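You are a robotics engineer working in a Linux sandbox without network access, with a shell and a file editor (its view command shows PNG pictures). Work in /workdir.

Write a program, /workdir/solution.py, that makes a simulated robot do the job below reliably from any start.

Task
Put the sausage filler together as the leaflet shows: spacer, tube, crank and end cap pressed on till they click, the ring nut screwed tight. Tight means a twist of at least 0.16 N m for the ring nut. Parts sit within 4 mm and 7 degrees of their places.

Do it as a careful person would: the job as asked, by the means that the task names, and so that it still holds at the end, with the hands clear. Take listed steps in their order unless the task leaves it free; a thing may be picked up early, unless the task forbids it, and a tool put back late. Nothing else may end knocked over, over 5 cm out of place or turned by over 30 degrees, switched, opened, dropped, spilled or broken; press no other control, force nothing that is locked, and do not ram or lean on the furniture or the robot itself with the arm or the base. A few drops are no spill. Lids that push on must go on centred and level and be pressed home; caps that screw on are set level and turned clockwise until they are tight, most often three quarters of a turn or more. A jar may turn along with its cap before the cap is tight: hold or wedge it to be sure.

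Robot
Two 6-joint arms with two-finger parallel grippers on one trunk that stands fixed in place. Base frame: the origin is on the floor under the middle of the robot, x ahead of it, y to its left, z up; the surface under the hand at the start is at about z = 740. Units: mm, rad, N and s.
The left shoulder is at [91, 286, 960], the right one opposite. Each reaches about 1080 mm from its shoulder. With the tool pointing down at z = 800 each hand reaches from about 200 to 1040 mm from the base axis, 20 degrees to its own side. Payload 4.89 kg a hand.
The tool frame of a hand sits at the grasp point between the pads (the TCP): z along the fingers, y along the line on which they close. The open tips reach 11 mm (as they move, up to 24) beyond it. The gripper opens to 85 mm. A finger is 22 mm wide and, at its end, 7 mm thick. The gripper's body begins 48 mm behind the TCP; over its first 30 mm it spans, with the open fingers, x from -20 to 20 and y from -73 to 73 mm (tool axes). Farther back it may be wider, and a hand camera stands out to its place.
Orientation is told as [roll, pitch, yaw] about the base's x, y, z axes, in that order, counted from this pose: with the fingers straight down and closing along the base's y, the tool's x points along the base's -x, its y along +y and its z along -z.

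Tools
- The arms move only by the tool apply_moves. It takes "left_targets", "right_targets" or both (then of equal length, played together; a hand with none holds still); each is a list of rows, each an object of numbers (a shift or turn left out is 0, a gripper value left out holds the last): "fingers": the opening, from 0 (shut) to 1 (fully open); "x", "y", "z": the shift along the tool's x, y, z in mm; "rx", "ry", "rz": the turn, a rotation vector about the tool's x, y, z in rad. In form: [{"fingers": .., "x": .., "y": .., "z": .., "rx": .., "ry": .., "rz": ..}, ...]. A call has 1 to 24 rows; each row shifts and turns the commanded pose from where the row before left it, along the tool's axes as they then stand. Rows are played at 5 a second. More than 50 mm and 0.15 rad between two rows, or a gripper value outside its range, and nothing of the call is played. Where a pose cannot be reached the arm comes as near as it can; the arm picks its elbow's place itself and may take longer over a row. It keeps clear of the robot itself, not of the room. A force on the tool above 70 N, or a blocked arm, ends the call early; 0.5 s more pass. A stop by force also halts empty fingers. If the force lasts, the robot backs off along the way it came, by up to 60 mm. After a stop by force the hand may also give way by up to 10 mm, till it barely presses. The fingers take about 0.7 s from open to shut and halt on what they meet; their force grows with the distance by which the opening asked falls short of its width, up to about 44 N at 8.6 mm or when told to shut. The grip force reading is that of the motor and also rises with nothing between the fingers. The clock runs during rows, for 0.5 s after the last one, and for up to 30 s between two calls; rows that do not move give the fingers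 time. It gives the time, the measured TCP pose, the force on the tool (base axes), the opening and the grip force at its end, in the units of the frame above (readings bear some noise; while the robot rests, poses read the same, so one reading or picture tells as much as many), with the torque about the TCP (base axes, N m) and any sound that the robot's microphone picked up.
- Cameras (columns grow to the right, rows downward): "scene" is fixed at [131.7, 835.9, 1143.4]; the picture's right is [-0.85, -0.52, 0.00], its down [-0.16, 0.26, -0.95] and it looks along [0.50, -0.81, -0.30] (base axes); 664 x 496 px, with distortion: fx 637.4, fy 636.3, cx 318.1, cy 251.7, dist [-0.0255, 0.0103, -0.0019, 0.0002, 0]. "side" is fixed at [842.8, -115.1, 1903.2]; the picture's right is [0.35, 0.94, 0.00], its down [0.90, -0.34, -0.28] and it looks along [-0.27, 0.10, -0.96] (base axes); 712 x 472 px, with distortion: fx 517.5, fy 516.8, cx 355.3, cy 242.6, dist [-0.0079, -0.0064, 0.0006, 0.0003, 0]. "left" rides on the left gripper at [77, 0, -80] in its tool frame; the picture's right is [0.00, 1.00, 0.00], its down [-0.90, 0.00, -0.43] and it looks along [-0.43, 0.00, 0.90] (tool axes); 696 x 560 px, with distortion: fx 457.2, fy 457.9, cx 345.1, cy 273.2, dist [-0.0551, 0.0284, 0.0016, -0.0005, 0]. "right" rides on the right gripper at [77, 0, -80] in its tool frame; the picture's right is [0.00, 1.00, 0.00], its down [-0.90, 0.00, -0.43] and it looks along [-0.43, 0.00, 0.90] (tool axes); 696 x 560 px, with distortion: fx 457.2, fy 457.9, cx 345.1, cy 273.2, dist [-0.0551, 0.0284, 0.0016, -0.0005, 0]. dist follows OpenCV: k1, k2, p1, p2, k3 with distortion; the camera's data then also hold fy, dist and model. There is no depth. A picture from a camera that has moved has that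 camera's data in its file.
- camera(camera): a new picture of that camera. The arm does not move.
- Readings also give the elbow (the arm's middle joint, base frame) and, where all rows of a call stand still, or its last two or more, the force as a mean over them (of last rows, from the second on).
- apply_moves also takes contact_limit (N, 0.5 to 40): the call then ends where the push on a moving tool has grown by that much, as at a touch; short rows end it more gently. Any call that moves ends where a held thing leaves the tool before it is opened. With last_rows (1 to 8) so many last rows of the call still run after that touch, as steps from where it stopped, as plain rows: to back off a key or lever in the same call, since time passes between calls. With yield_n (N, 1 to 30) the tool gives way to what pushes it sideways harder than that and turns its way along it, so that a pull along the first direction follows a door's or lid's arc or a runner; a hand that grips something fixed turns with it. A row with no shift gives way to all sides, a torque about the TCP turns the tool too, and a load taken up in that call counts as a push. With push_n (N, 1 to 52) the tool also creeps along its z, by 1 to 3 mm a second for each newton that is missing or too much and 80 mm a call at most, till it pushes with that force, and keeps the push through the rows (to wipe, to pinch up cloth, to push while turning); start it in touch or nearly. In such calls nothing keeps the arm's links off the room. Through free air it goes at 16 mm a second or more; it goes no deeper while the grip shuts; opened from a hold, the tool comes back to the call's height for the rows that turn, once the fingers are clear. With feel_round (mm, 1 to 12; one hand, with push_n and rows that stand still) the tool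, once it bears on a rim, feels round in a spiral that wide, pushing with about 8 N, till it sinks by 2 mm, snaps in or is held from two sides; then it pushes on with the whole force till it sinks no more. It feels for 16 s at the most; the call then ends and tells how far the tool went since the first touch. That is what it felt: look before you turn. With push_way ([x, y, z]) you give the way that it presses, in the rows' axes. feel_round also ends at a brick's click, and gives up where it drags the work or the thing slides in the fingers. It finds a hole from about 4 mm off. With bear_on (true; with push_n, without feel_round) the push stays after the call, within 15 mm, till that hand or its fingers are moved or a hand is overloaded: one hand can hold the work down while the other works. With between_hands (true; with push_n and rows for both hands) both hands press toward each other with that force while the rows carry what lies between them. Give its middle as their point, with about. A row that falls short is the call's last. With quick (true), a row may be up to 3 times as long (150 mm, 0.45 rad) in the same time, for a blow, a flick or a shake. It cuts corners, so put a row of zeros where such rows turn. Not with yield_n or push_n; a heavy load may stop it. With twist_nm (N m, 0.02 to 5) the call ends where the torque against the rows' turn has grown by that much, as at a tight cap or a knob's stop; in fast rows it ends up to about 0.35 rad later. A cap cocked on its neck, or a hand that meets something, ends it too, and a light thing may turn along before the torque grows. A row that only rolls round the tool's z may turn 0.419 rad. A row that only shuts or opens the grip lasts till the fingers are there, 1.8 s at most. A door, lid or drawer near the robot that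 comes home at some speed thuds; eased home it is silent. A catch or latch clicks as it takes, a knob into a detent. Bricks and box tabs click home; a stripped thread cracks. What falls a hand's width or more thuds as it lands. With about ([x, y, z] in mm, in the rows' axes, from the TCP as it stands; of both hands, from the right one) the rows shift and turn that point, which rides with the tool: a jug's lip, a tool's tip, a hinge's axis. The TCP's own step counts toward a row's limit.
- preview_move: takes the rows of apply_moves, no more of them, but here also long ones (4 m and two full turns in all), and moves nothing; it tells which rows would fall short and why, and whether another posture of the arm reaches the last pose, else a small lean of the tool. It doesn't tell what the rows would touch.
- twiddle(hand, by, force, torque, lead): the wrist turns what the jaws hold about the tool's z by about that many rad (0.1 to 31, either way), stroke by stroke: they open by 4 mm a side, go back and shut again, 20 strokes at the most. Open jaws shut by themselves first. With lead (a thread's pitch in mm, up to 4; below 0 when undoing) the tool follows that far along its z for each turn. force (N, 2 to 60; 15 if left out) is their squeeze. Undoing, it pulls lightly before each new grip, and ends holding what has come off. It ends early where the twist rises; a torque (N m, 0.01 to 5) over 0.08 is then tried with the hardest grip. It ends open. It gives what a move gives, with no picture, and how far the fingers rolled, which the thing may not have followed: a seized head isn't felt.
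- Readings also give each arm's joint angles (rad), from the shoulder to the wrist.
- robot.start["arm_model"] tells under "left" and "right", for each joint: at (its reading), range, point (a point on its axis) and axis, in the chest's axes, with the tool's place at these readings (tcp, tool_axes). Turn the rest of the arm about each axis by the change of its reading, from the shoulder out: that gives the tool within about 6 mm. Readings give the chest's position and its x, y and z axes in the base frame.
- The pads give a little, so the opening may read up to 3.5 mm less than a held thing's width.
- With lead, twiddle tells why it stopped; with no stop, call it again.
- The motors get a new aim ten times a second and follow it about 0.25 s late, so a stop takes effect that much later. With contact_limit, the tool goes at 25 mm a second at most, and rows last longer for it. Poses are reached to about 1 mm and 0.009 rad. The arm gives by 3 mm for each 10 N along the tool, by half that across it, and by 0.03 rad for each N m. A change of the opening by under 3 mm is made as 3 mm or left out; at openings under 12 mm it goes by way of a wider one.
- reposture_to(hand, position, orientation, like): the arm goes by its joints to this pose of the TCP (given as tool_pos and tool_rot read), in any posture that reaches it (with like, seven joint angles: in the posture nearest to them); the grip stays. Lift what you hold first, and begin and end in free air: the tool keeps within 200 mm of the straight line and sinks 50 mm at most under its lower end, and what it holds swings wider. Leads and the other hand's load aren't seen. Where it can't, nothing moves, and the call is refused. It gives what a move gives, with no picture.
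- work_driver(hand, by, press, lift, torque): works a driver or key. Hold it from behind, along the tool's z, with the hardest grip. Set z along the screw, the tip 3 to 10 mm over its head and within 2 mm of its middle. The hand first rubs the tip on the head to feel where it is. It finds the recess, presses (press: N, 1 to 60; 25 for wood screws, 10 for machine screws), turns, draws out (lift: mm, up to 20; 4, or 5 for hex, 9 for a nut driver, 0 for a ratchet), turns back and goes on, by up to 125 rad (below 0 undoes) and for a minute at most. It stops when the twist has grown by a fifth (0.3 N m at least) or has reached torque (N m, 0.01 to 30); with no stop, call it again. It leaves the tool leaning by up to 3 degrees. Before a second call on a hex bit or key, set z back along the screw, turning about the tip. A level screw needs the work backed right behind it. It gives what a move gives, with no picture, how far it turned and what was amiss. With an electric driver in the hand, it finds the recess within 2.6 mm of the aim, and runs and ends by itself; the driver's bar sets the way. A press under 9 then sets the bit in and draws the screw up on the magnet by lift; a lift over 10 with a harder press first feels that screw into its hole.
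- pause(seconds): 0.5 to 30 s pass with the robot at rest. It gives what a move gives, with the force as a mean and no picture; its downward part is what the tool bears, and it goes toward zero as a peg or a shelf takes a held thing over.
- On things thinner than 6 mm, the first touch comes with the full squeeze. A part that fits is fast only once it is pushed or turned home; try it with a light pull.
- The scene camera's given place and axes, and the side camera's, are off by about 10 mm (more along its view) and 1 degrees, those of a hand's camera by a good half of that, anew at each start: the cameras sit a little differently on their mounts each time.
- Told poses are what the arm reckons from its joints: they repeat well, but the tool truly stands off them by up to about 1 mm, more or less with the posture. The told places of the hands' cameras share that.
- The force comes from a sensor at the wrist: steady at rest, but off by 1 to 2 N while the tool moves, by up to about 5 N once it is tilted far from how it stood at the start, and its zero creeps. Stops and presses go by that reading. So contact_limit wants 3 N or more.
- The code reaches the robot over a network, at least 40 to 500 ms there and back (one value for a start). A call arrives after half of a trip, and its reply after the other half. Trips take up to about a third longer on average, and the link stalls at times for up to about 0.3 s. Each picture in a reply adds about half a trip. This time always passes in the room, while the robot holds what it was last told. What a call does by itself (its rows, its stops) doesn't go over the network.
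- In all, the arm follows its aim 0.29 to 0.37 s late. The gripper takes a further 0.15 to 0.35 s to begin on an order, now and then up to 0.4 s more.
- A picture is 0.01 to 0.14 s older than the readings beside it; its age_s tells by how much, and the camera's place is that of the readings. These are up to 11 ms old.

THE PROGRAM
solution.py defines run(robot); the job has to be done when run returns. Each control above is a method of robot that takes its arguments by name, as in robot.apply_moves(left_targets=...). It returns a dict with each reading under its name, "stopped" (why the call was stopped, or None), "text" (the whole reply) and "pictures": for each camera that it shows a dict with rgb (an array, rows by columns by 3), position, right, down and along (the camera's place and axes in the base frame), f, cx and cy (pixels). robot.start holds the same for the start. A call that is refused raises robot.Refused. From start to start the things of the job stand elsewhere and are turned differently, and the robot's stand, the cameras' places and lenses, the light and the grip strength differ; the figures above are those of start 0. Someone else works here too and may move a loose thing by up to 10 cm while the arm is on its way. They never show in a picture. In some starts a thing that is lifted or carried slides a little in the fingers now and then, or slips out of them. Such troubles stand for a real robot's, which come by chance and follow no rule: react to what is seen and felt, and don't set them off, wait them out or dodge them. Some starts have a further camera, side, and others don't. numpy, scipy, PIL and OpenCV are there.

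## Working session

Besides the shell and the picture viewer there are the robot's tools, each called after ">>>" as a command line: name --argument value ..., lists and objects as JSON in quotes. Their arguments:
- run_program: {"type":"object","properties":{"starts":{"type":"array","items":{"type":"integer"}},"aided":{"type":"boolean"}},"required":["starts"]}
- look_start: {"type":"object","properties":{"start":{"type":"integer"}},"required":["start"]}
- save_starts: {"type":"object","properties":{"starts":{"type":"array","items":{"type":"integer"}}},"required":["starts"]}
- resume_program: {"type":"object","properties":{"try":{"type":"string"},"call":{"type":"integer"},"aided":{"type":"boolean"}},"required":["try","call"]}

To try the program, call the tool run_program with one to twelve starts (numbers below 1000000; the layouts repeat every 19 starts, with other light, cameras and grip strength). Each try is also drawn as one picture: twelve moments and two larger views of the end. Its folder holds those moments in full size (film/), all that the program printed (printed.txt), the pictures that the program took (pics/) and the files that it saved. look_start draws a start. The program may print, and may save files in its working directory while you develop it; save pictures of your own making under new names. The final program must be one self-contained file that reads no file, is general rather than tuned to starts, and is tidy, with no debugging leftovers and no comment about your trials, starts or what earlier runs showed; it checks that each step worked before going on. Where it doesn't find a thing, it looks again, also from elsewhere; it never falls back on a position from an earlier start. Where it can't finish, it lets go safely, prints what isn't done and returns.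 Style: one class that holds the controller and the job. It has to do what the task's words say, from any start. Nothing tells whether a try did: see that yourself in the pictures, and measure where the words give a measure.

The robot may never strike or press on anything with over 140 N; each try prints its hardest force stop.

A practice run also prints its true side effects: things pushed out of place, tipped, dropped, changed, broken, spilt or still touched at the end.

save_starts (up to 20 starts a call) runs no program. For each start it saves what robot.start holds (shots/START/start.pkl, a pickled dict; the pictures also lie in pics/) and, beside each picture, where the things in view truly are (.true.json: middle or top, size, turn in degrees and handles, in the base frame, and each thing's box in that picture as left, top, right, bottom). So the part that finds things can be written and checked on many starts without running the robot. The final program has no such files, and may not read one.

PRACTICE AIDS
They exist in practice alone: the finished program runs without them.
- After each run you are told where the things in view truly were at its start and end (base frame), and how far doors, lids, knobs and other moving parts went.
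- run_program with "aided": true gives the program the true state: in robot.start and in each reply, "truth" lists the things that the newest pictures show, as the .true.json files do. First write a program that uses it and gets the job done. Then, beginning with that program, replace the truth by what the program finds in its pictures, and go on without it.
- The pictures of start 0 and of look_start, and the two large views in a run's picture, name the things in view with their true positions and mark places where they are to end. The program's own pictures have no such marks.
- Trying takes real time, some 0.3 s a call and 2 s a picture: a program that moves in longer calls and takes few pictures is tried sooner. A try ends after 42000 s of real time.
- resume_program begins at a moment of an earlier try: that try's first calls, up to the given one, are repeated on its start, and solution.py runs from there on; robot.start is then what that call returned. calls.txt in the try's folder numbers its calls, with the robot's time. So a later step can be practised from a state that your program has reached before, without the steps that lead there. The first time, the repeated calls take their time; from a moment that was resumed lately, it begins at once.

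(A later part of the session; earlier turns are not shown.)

```bash
cd /workdir && ls && cat build.sh py && wc -l src/*.py && cat src/a_geometry.py src/b_pictures.py
```

```text
__pycache__
build.sh
dev.py
devjob.py
devtools.py
dims.py
fits.py
job.py
kin.py
lib0.py
meas.py
pics
py
runs
shapes0.py
shots
solution.py
src
start0
tmp
topview.py
vis.py
#!/bin/sh
cd /workdir && cat src/a_geometry.py src/b_pictures.py src/c_models.py src/d_job.py > job.py
#!/bin/sh
PYTHONPATH=/workdir:$PYTHONPATH exec python "$@"
  212 src/a_geometry.py
  157 src/b_pictures.py
  176 src/c_models.py
  441 src/d_job.py
  986 total
"""Puts the sausage filler together, step by step as its leaflet shows.

Every part has a small solid model. The hand cameras find the parts by matching the models' edges, and the same
models keep the hands clear of what lies about. Lengths are in mm, and angles in degrees unless they are the robot's.
"""
import itertools
from types import SimpleNamespace as Data

import cv2
import numpy as np
from scipy.optimize import least_squares
from scipy.spatial.transform import Rotation

EX, EY, EZ = np.eye(3)
SAME = np.eye(4)


# ---------------------------------------------------------------- poses (4 x 4)

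def length(v):
    return np.linalg.norm(v, axis=-1)


def unit(v):
    return np.asarray(v, float) / (length(v)[..., None] + 1e-12)


def pose(place=(0, 0, 0), axes=np.eye(3)):
    T = np.eye(4)
    T[:3, :3], T[:3, 3] = axes, place
    return T


def shift(x=0, y=0, z=0):
    return pose((x, y, z))


def turn(axis, degrees):
    return pose(axes=cv2.Rodrigues(np.radians(degrees) * unit(axis))[0])


def twist(v):
    """The pose for a shift and a rotation vector."""
    return pose(v[:3], cv2.Rodrigues(np.array(v[3:], float))[0])


def untwist(T):
    return np.r_[T[:3, 3], Rotation.from_matrix(T[:3, :3]).as_rotvec()]


def inv(T):
    return pose(-T[:3, :3].T @ T[:3, 3], T[:3, :3].T)


def moved(T, points):
    return np.asarray(points, float) @ T[:3, :3].T + T[:3, 3]


def frame(z, y, place=(0, 0, 0)):
    """The pose with this z axis and with its y axis as near as can be to y."""
    z = unit(z)
    x = unit(np.cross(y, z))
    return pose(place, np.c_[x, np.cross(z, x), z])


def angle(a, b):
    return np.degrees(np.arccos(np.clip(unit(a) @ unit(b), -1, 1)))


def heading(v):
    return np.degrees(np.arctan2(v[1], v[0]))


def along_path(start, waypoints, stride=45.0, swing=0.14):
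    """The poses on straight lines from start through the waypoints, at most a stride and a swing (rad) apart."""
    poses = []
    for end in waypoints:
        step = untwist(inv(start) @ end)
        count = int(max(length(step[:3]) / stride, length(step[3:]) / swing)) + 1
        poses += [start @ twist(step * (i + 1) / count) for i in range(count)]
        start = end
    return poses


# ---------------------------------------------------------------- solids

def changed(data, **news):
    return Data(**{**vars(data), **news})


def lathe(outline, at=SAME, soft=()):
    """A turned solid round the z of `at`; the soft corners of its (r, z) outline show no edge."""
    a = np.array(outline, float)
    b = np.roll(a, -1, 0)
    normals = unit((b - a)[:, ::-1] * (1, -1))
    normals *= np.sign(np.sum(a[:, 0] * b[:, 1] - a[:, 1] * b[:, 0]))
    return Data(kind="lathe", a=a, b=b, normals=normals, at=at, back=inv(at), soft=soft)


def block(x, y, z, at=SAME):
    lo, hi = np.sort(np.array([x, y, z], float)).T
    return Data(kind="block", lo=lo, hi=hi, at=at, back=inv(at))


def ring(radius, at):
    """A circle that shows as an edge and fills no room."""
    return Data(kind="ring", radius=radius, at=at, back=inv(at))


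def circle_samples(r, z, step):
    count = max(12, int(2 * np.pi * r / step))
    t = np.arange(count) * 2 * np.pi / count
    return np.c_[r * np.cos(t), r * np.sin(t), z + 0 * t], np.c_[-np.sin(t), np.cos(t), 0 * t]


def line_samples(p, q, step):
    count = int(length(q - p) / step + 0.5)
    return p + (np.arange(count)[:, None] + 0.5) / max(count, 1) * (q - p), np.tile(unit(q - p), (count, 1))


def solid_edges(solid, eye, step):
    """Points and tangents on the edges and outlines of a solid, for an eye at this place."""
    eye = moved(solid.back, eye)
    runs = []
    if solid.kind == "ring":
        runs.append(circle_samples(solid.radius, 0, step))
    elif solid.kind == "lathe":
        far, bearing = np.hypot(*eye[:2]), np.arctan2(eye[1], eye[0])
        for i, ((r, z), (r2, z2), (nr, nz)) in enumerate(zip(solid.a, solid.b, solid.normals)):
            if r > 0:
                points, tangents = circle_samples(r, z, step)
                if i in solid.soft:
                    facing = solid.normals[[i - 1, i]] @ [points[:, :2] @ eye[:2] / r - r, eye[2] - points[:, 2]]
                    outline = facing[0] * facing[1] < 0
                    points, tangents = points[outline], tangents[outline]
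                runs.append((points, tangents))
            if nr > 0.05:
                cosine = (r * nr - nz * (eye[2] - z)) / (nr * max(far, 1e-6))
                for side in (-1, 1) if abs(cosine) < 1 else ():
                    t = bearing + side * np.arccos(cosine)
                    out = np.array([np.cos(t), np.sin(t), 0])
                    runs.append(line_samples(r * out + z * EZ, r2 * out + z2 * EZ, step))
    else:
        for axis, high in itertools.product(range(3), ((0, 0), (0, 1), (1, 0), (1, 1))):
            p, q = (np.where(np.insert(high, axis, end), solid.hi, solid.lo) for end in (0, 1))
            runs.append(line_samples(p, q, step))
    points, tangents = (np.vstack(run) for run in zip(*runs))
    return moved(solid.at, points), tangents @ solid.at[:3, :3].T


def hidden_by(solid, points, eye):
    """Which of the points the solid hides from the eye."""
    if solid.kind == "ring":
        return np.zeros(len(points), bool)
    p = moved(solid.back, points)
    d = moved(solid.back, eye) - p
    far, d = length(d), unit(d) + 1e-12
    if solid.kind == "block":
        t = np.sort([(solid.lo + 0.02 - p) / d, (solid.hi - 0.02 - p) / d], 0)
        return np.minimum(t[1].min(1), far) > np.maximum(t[0].max(1), 0.3)
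    nr, nz = solid.normals.T
    offset = np.sum(solid.normals * solid.a, 1) - nz * p[:, 2:]
    slope = -nz * d[:, 2:]
    a = nr ** 2 * np.sum(d[:, :2] ** 2, 1)[:, None] - slope ** 2 + 1e-14
    b = nr ** 2 * np.sum(d[:, :2] * p[:, :2], 1)[:, None] - slope * offset
    c = nr ** 2 * np.sum(p[:, :2] ** 2, 1)[:, None] - offset ** 2
    square = np.where(nr == 0, 0, b * b - a * c)
    lo, hi = np.minimum(solid.a, solid.b) - 1e-3, np.maximum(solid.a, solid.b) + 1e-3
    hidden = np.zeros(len(p), bool)
    for sign in (-1, 1):
        t = (-b + sign * np.sqrt(np.abs(square))) / a
        r = np.hypot(p[:, :1] + t * d[:, :1], p[:, 1:2] + t * d[:, 1:2])
        z = p[:, 2:] + t * d[:, 2:]
        hidden |= np.any((square >= 0) & (t > 0.3) & (t < far[:, None]) & (r >= lo[:, 0]) & (r <= hi[:, 0])
                         & (z >= lo[:, 1]) & (z <= hi[:, 1]), 1)
    return hidden


def distance_to(solid, points):
    """How far the points are from a solid; below zero inside it."""
    if solid.kind == "ring":
        return np.full(len(points), np.inf)
    p = moved(solid.back, points)
    if solid.kind == "block":
        out = np.maximum(solid.lo - p, p - solid.hi)
        return length(np.maximum(out, 0)) + np.minimum(out.max(1), 0)
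    p = np.c_[length(p[:, :2]), p[:, 2]][:, None]
    run = solid.b - solid.a
    t = np.clip(np.sum((p - solid.a) * run, 2) / np.sum(run * run, 1), 0, 1)
    crossed = (((solid.a[:, 1] > p[..., 1]) != (solid.b[:, 1] > p[..., 1]))
               & (solid.a[:, 0] + (p[..., 1] - solid.a[:, 1]) * run[:, 0] / (run[:, 1] + 1e-12) > p[..., 0]))
    return length(p - solid.a - t[..., None] * run).min(1) * np.where(crossed.sum(1) % 2, -1, 1)


def shape(solids, hull=()):
    """A thing made of solids. Those of its hull fill room and hide what is behind them, but show no edges."""
    bulk = [*solids, *hull]
    cloud = np.vstack([solid_edges(changed(solid, soft=()), eye, 7.0)[0] for solid in bulk for eye in 1e4 * np.eye(3)])
    cloud = cloud[np.unique(np.round(cloud / 3), axis=0, return_index=True)[1]]
    middle = (cloud.min(0) + cloud.max(0)) / 2
    return Data(solids=solids, bulk=bulk, cloud=cloud, middle=middle, radius=length(cloud - middle).max() + 5)


def joined(items):
    """One shape from several, each at its pose."""
    def placed(solid, T):
        return changed(solid, at=T @ solid.at, back=inv(T @ solid.at))

    return shape([placed(solid, T) for thing, T in items for solid in thing.solids],
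                 [placed(solid, T) for thing, T in items for solid in thing.bulk[len(thing.solids):]])


# ---------------------------------------------------------------- pictures

def make_view(picture, mount, screens):
    """A picture with its camera's pose; screens are the (shape, pose) pairs that stood in its way."""
    axes = np.array([picture[key] for key in ("right", "down", "along")]).T
    told = pose(picture["position"], Rotation.from_matrix(axes).as_matrix())
    rgb = np.asarray(picture["rgb"], np.float32)
    image = cv2.GaussianBlur(rgb * float(150 / max(np.percentile(rgb, 90), 1)), (0, 0), 0.7)
    return Data(told=told, eye=told @ mount, image=image, screens=screens, maps=None,
                f=np.array([picture["f"], picture["fy"]]), dist=np.array(picture["dist"], float),
                centre=np.array([picture["cx"], picture["cy"]]), size=np.array(rgb.shape[1::-1]))


def to_pixels(view, points):
    """Pixels of points that are given in the camera's frame."""
    z = np.maximum(points[..., 2], 1.0)
    x, y = np.clip(points[..., 0] / z, -1.5, 1.5), np.clip(points[..., 1] / z, -1.5, 1.5)
    k1, k2, p1, p2, _ = view.dist
    r2 = x * x + y * y
    gain = 1 + r2 * (k1 + k2 * r2)
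    return np.stack([x * gain + 2 * p1 * x * y + p2 * (r2 + 2 * x * x),
                     y * gain + 2 * p2 * x * y + p1 * (r2 + 2 * y * y)], -1) * view.f + view.centre


def project(view, points):
    return to_pixels(view, moved(inv(view.eye), points))


def sample(image, pixels):
    pixels = pixels.astype(np.float32)
    return cv2.remap(image, pixels[..., 0], pixels[..., 1], cv2.INTER_LINEAR, borderMode=cv2.BORDER_REPLICATE)


def in_sight(view, points, screens):
    """Which of the points (base frame) lie in the picture and behind no screen."""
    pixels, eye = project(view, points), view.eye[:3, 3]
    seen = np.all((pixels > 4) & (pixels < view.size - 5), 1)
    rays = unit(points - eye)
    for thing, T in [*view.screens, *screens]:
        near = seen & (length(np.cross(rays, moved(T, thing.middle) - eye)) < thing.radius)
        for solid in thing.bulk if near.any() else ():
            seen[near] &= ~hidden_by(solid, moved(inv(T), points[near]), moved(inv(T), eye))
    return seen


def edges(thing, T, view, screens=(), step=2.0):
    """Edge points and tangents (in the thing's frame) that the view shows of a thing at pose T."""
    eye = moved(inv(T), view.eye[:3, 3])
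    points, tangents = (np.vstack(run) for run in zip(*(solid_edges(solid, eye, step) for solid in thing.solids)))
    seen = in_sight(view, moved(T, points), [(thing, T), *screens])
    return points[seen], tangents[seen]


def pixel_normals(view, T, points, tangents):
    """Pixels of a thing's edge points, the edges' normals there, and how little each is foreshortened."""
    pixels = project(view, moved(T, points))
    along = project(view, moved(T, points + 0.1 * tangents)) - pixels
    full = 0.1 * view.f[0] / length(moved(T, points) - view.eye[:3, 3])
    return pixels, unit(along)[:, ::-1] * (1, -1), np.minimum(length(along) / full, 1)


def clearness(slope, brightness):
    """From 0 for grain or shading to 1 for a plain edge."""
    level = (slope / (2.5 + 0.025 * brightness)) ** 3
    return level / (1 + level)


def find_edges(view, pixels, normals, reach):
    """For each point the offset (px) along its normal to the likeliest edge, and that edge's clearness."""
    offsets = np.arange(-np.ceil(reach) - 1, np.ceil(reach) + 1.1, 0.5)
    line = pixels[:, None] + offsets[:, None] * normals[:, None]
    side = (normals[:, ::-1] * (1, -1))[:, None]
    profile = sum(sample(view.image, line + k * side) for k in (-1.5, 0, 1.5)) / 3
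    slope = length(profile[:, 2:] - profile[:, :-2])
    before, here, after = slope[:, :-2], slope[:, 1:-1], slope[:, 2:]
    clear = clearness(here, profile[:, 2:-2].mean(2)) * ((here >= before) & (here > after))
    where = offsets[2:-2] + 0.25 * (before - after) / np.minimum(before - 2 * here + after, -1e-6)
    best = np.argmax(clear * here ** 0.3 * np.exp(-0.5 * (offsets[2:-2] / (0.7 * reach)) ** 2), 1)
    rows = np.arange(len(best))
    return np.clip(where[rows, best], -reach - 1, reach + 1), clear[rows, best]


def edge_maps(image, spread):
    """For each of eight directions of the normal: how clear an edge runs through or near each pixel."""
    gx, gy = (cv2.Sobel(image, cv2.CV_32F, *order, scale=1 / 8) for order in ((1, 0), (0, 1)))
    xx, xy, yy = (cv2.GaussianBlur(np.sum(a * b, 2), (0, 0), 0.8) for a, b in ((gx, gx), (gx, gy), (gy, gy)))
    slope = np.sqrt(np.hypot(xx - yy, 2 * xy))
    clear = clearness(slope, image.mean(2)) * np.minimum(slope / (cv2.blur(slope, (7, 7)) + 0.1), 1.5) / 1.5
    twice = np.arctan2(2 * xy, xx - yy)
    return np.array([cv2.GaussianBlur(cv2.dilate(clear * np.maximum(np.cos(twice - k * np.pi / 4), 0) ** 2,
                                                 np.ones((2 * spread + 1,) * 2)), (0, 0), spread)
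                     for k in range(8)])


def direction_bins(normals):
    return np.round(np.arctan2(normals[:, 1], normals[:, 0]) * 8 / np.pi).astype(int) % 8


def peaks(scores, count, apart):
    """The (row, column) places of the highest local maxima."""
    scores = np.asarray(scores, np.float32)
    places = np.argwhere(scores >= cv2.dilate(scores, np.ones((2 * apart + 1,) * 2)))
    return places[np.argsort(-scores[tuple(places.T)])[:count]]


def fit(thing, guess, views, pivot, spread, screens=()):
    """The pose near a guess at which a thing's edges suit the views best, and the share of them that is seen there.

    spread tells how far the guess may be off: three shifts along and three turns about the axes of the pivot. The
    thing may also look a little bigger or smaller than its model, so that its size counts for little as a distance.
    """
    sigma = np.r_[spread[:3], np.radians(spread[3:]), min(0.008, 0.25 / thing.radius)]

    def posed(x):
        return pivot @ twist(x[:6] * sigma[:6]) @ inv(pivot) @ guess

    def swollen(x):
        gain = x[6] * sigma[6]
        return posed(x) @ pose(-gain * thing.middle, (1 + gain) * np.eye(3))

    def slopes(view, x, points):
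        pixels = project(view, moved(swollen(x), points))
        return np.stack([project(view, moved(swollen(x + d), points)) - pixels for d in 1e-3 * np.eye(7)], -1) * 1e3

    def first_tries(view):
        points, tangents = edges(thing, guess, view, screens, max(2.0, thing.radius / 25))
        if len(points) < 10:
            return []
        if view.maps is None:
            view.maps = edge_maps(view.image, 1)
        pixels, normals, _ = pixel_normals(view, guess, points, tangents)
        gain = slopes(view, np.zeros(7), points).mean(0)
        du, dv = (np.linspace(-reach, reach, min(int(reach) + 1, 45) | 1) for reach in 3 * length(gain))
        u, v = (np.clip(pixels[:, i, None] + d + 0.5, 0, view.size[i] - 1).astype(int) for i, d in enumerate((du, dv)))
        scores = view.maps[direction_bins(normals)[:, None, None], v[:, :, None], u[:, None, :]].mean(0)
        return [np.linalg.pinv(gain) @ (du[j], dv[i]) for i, j in peaks(scores, 2, 2)]

    def refined(x):
        for i, reach in enumerate((8, 6, 4, 3, 2.5, 2, 1.5, 1.5)):
            if i in (0, 4):
                outlines = [(view, *edges(thing, posed(x), view, screens)) for view in views]
            normal, pull, shares = np.eye(7), -x, []
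            for view, points, tangents in (outline for outline in outlines if len(outline[1]) > 10):
                pixels, normals, weights = pixel_normals(view, swollen(x), points, tangents)
                offsets, clear = find_edges(view, pixels, normals, reach)
                J = np.einsum("nk,nkj->nj", normals, slopes(view, x, points))
                trust = weights * clear / (1 + (offsets / (0.6 * reach)) ** 2) * 25 / (100 + weights.sum())
                normal, pull = normal + J.T @ (J * trust[:, None]), pull + J.T @ (trust * offsets)
                shares.append(np.sum(weights * clear * np.exp(-0.5 * (offsets / 1.2) ** 2)) / (weights.sum() + 5))
            x = x + np.linalg.solve(normal, pull)
        return x, shares or [0.0]

    x, shares = max((refined(x) for x in [np.zeros(7), *first_tries(views[-1])]),
                    key=lambda result: np.mean(result[1]) - 0.004 * result[0] @ result[0])
    return Data(pose=posed(x), swollen=swollen(x), share=min(shares))
```

```bash
cd /workdir && cat src/c_models.py
```

```text
# ---------------------------------------------------------------- the robot's body

SIDES = {"left": 1, "right": -1}
DOWN = frame(-EZ, EY)
CAMERA = frame((-0.43, 0, 0.903), (-1, 0, 0), (77, 0, -80))
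GIVE = np.array([0.15, 0.15, 0.3])    # mm per N along the tool's axes


def tip_reach(opening):
    """How far the fingertips stand out beyond the tool's origin."""
    return np.interp(opening, (0, 25, 45, 60, 72, 85), (24.1, 23.9, 21.7, 19.1, 15.8, 10.7))


def hand_shape(opening):
    half, tip = opening / 2, tip_reach(opening)
    solids = [block((-21, 21), (-39, 39), (-85, -47)), lathe([(0, -270), (41, -270), (41, -84), (0, -84)])]
    for s in (-1, 1):
        solids += [block((-12, 12), (s * (half - 1), s * (half + 8)), (tip - 39, tip + 1)),
                   block((-15, 15), (s * (half + 2), s * (half + 18)), (tip - 50, tip - 8)),
                   block((-20, 20), (s * (0.5 * half + 7), s * (0.45 * half + 55)), (tip - 100, tip - 43))]
    return shape(solids)


def hand_balls(opening):
    """Balls (x, y, z, radius) that fill the hand, in the tool's frame."""
    half, tip = opening / 2, tip_reach(opening)
    balls = [(0, -18, -68, 22), (0, 18, -68, 22), (0, 0, -105, 45), (0, 0, -150, 44), (0, 0, -195, 44),
             (-40, 0, -103, 25), (55, 0, -105, 18), (83, 0, -92, 27)]
    for s in (-1, 1):
        balls += [(x, s * (half + 3.2), tip - z, 3.1) for x in (-8, -2.7, 2.7, 8) for z in (3, 8, 14, 21, 29)]
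        balls += [(x, s * (half + 10), tip - z, 7) for x in (-6, 6) for z in (17, 30, 44)]
        balls += [(x, s * (0.47 * half + y), tip - z, 11) for x in (-9, 9) for y in (20, 43) for z in (54, 76)]
    return np.array(balls)


def posture(hand, poses):
    """For tool poses: how far the arm is from its limits (above zero is inside), and balls that fill its wrist."""
    side = SIDES[hand]
    x, y, z, place = np.moveaxis(np.asarray(poses)[:, :3], 2, 0)
    wrist = place - 242 * z
    out = wrist - (60, 420 * side, 960)
    pan = np.arctan2(out[:, 1], out[:, 0]) + side * np.arcsin(np.minimum(134 / length(out[:, :2]), 1))
    across = np.c_[-np.sin(pan), np.cos(pan), 0 * pan]
    link = np.cross(z, across)
    bend, link = length(link), unit(link)
    stretch = length(out - 100 * link + 134 * side * across)
    roll = np.arctan2(np.sum(y * link, 1), -np.sum(x * link, 1))
    margins = np.c_[(805 - stretch) / 40, (stretch - 280) / 40, (bend - 0.3) / 0.1, (2.93 - np.abs(roll)) / 0.25]
    centres = [wrist + 15 * link, *(wrist - 100 * link + side * k * across for k in (-10, 65, 140))]
    return margins, np.stack([np.c_[centre, np.full(len(centre), 68)] for centre in centres], 1)


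# ---------------------------------------------------------------- the parts

TABLE = 740
TRAY_FLOOR = 4
AXIAL = frame(EX, EY)


def grip(lean, z, width, pad, spare=14, turns=range(0, 360, 15), at=SAME):
    """A way to take a part across the z of `at`, turned about it by any of the turns.

    The hand leans from that axis toward its x, the camera trailing. The axis' point z lies on a point of the pads:
    pad tells how far that is from their middle and from their tips.
    """
    lean = np.radians(lean)
    tool = frame((-np.sin(lean), 0, -np.cos(lean)), EY, (0, 0, z)) @ shift(-pad[0], 0, pad[1] - tip_reach(width))
    return [Data(tool=at @ turn(EZ, a) @ tool, point=moved(at, (0, 0, z)), way=-at[:3, 2], width=width,
                 opening=width + spare) for a in turns]


def part(solids, hull=(), hand=None, seat=SAME, entry=0, grips=(), handles=(), rests=((SAME, 0),), period=0,
         clicks=False, stop=0, shoves=()):
    """A part of the filler, in a frame in which it goes on along -z.

    seat is its pose in the barrel's frame, and entry how far from there it first meets the others. It is put on with
    one of its grips; its handles only serve to lay it down anew. A rest is a way to lie, with its height over the
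    floor, and period the turn about its z after which it is the same again (0 for a round part).
    """
    thing = shape(solids, hull)
    rests = [shift(z=height - moved(T, thing.cloud)[:, 2].min()) @ T for T, height in rests]
    return Data(**vars(thing), hand=hand, seat=seat, entry=entry, grips=grips, handles=handles, rests=rests,
                period=period, clicks=clicks, stop=stop, shoves=shoves)


def at_front(x):
    return frame(-EX, EY, (x, 0, 0))


def at_rear(x):
    return frame(EX, -EY, (x, 0, 0))


CORNER = (-11, 0)
ON_STAND = shift(4, 0, 128.5)    # the barrel's frame, seen from the stand
NECK = shift(x=4)
PITCH = 2.5
HANDLE = shift(x=73)
LYING = turn(EY, -90)
PARTS = {
    "stand": part(
        [block((-79.8, 79.8), (-64.8, 64.8), (6.9, 13.7)), block((-20, 20), (-20, 20), (13.7, 70)),
         *(block((12.7 * s, 20 * s), (-20, 20), (70, 100)) for s in (-1, 1)),
         *(block((-12.7, 12.7), (12.7 * s, 20 * s), (70, 100)) for s in (-1, 1)),
         *(ring(3.5, frame(EY, EZ, (0, 20.03 * s, 84))) for s in (-1, 1))],
        hull=[block((-76, 76), (-61, 61), (0, 7))], seat=inv(ON_STAND), period=180,
        grips=[g for lean in (0, 20) for g in grip(lean, 78, 40, (0, 18), 30, range(0, 360, 90))]),
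    "barrel": part(
        [lathe([(17.6, -44), (22.5, -44), (23, -42), (23, 32.4), (23, 44), (6.5, 44), (6.5, 32.4), (17.6, 32.4)],
               AXIAL, soft=(2,)),
         lathe([(16, 10), (20, 10), (20, 69.5), (17, 69.5), (16, 68.5)], NECK),
         block((-22, 14), (-16, 16), (-28.5, -22)), block((-16, 8), (-12, 12), (-54, -28.5))],
        hull=[block((-14, 6), (-10, 10), (-56.5, -54))], hand="right", entry=28, period=360, rests=[(SAME, 1)],
        grips=[g for lean in (0, 15, 30) for g in grip(lean, 50, 40, (0, 15), 24, range(0, 360, 30), NECK)],
        shoves=grip(44, 0, 22, CORNER, at=at_rear(44))),
    "lock pin": part(
        [lathe([(0, 0), (1.2, 0), (3, 4), (3, 46), (10, 46), (10, 64), (8, 66), (0, 66)], soft=(2,))],
        hand="left", seat=frame(-EY, -EX, (-4, 26, -44.5)), entry=46, rests=[(LYING, 9)],
        grips=grip(60, 50.6, 20, (11, 6), 12, (0,)), stop=20, shoves=grip(60, 69, 0, (-8, 3), 0)),
    "auger": part(
        [lathe([(0, 0), (3, 0), (3, 9), (4.4, 9), (4.4, 23), (6, 23), (6, 47), (16.5, 47), (16.5, 50), (9, 50),
                (9, 115.3), (4, 115.3), (4, 128), (0, 128)])],
        hull=[lathe([(0, 50.5), (17, 50.5), (17, 114), (0, 114)])],
        hand="left", seat=at_front(79), entry=123, rests=[(LYING, 6)],
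        grips=grip(90, 87, 34, (0, 8), 16, (-20, -10, 0, 10, 20)), stop=51, shoves=grip(90, 128, 0, (-11, 7), 0)),
    "spacer": part(
        [lathe([(14.5, 0), (17.2, 0), (17.2, 6), (22.5, 6), (22.5, 16), (15.3, 16), (14.5, 15.2)]),
         lathe([(5.4, 0), (7.7, 0), (7.7, 6.4), (5.4, 6.4)])],
        hand="left", seat=at_front(-38.3), entry=11, clicks=True, grips=grip(44, 6.3, 45, CORNER),
        shoves=grip(44, 16, 30, CORNER)),
    "tube": part(
        [lathe([(11, 0), (14, 0), (14, 8.4), (22.5, 8.4), (22.5, 10.7), (13.7, 10.7), (9.5, 76), (7.3, 76)])],
        hand="left", seat=at_front(-46.3), entry=9, clicks=True, rests=[(SAME, 0), (turn(EY, -101), 0)],
        grips=[*grip(90, 27, 25.5, (0, 8), 14, range(0, 360, 10)), *grip(44, 14, 26.5, CORNER)]),
    "ring nut": part(
        [lathe([(16.6, 26), (27.7, 26), (27.7, 30), (16.6, 30)])],
        hull=[lathe([(23.5, 0), (30, 0), (30, 28), (23.5, 28)])],
        hand="left", seat=at_front(-32.5), entry=90, grips=grip(45, 4, 58.5, CORNER, 17),
        shoves=grip(44, 30, 37, CORNER)),
    "thrust collar": part(
        [lathe([(6.9, 0), (13, 0), (13, 11), (7.7, 11), (6.9, 10.2)])],
        hand="right", seat=at_rear(44), entry=35, grips=grip(44, 1.3, 26, CORNER)),
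    "crank": part(
        [lathe([(5.1, 0), (12, 0), (12, 13.5), (5.1, 13.5)]), block((10, 84), (-6, 6), (1, 9)),
         lathe([(0, 9), (6.7, 9), (10.4, 41), (9.1, 57), (7, 60), (0, 60)], HANDLE, soft=(2, 3, 4))],
        hand="right", seat=at_rear(55.5) @ turn(EZ, 180), entry=24, period=360, clicks=True,
        rests=[(SAME, 0), (turn(EX, 86), 0), (turn(EX, -86), 0)],
        grips=grip(44, 1.8, 24, CORNER, 14, (150, 165, 180, 195, 210)),
        shoves=grip(44, 13.5, 13, CORNER),
        handles=[g for lean in (40, 50) for g in grip(lean, 40, 21, (5, 5), 14, (75, 90, 105, 255, 270, 285), HANDLE)]),
    "end cap": part(
        [lathe([(0, 0), (11, 0), (11, 16), (9, 18), (0, 18)])],
        hand="right", seat=at_rear(70), entry=9, clicks=True, grips=grip(44, 3, 22, CORNER),
        shoves=grip(44, 18, 0, CORNER)),
    "hopper": part(
        [lathe([(20.5, 0), (23.5, 0), (23.5, 18), (52.2, 30), (52.2, 48), (49.6, 48), (49.6, 32), (25.6, 21),
                (17, 21), (16, 20), (16, 18), (20.5, 18)])],
        hand="right", seat=NECK @ shift(z=51.5), entry=18,
        grips=[g for a in range(0, 360, 15) for flip in (0, 180) for lean in (0, 20)
               for g in grip(lean, 41, 3.5, (0, 6), 20, (flip,), turn(EZ, a) @ shift(y=50.5))]),
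    "pusher": part(
        [lathe([(0, 0), (14, 0), (15, 2), (15, 44), (21, 44), (21, 49), (11, 49), (11, 77), (14, 82), (14, 89),
                (11, 91), (0, 91)], soft=(1, 2, 7, 8, 9, 10))],
        hand="right", seat=NECK @ shift(z=28.5), entry=44,
        grips=[g for lean in (0, 20) for g in grip(lean, 85, 28, (0, 12), 20, range(0, 360, 30))]),
}
TRAY = part([*(block((132.3 * s, 134.6 * s), (-145, 145), (4, 12)) for s in (-1, 1)),
             *(block((-115, 115), (162.5 * s, 164.6 * s), (4, 12)) for s in (-1, 1))],
            hull=[block((-133, 133), (-163, 163), (0, TRAY_FLOOR))], period=180)
RESTS_ON = {
    "lock pin": shape([block((-30, 0), (-14.4, 14.4), (52.4, 60.4)), block((-30, 0), (-7.4, 7.4), (6.3, 14.3))]),
    "auger": shape([block((-30, 0), (-21.7, 21.7), (z - 4, z + 4)) for z in (56.8, 104.7)]),
    "barrel": shape([block((-29, 21), (-25, 25), (-60, -31))]),
}
```

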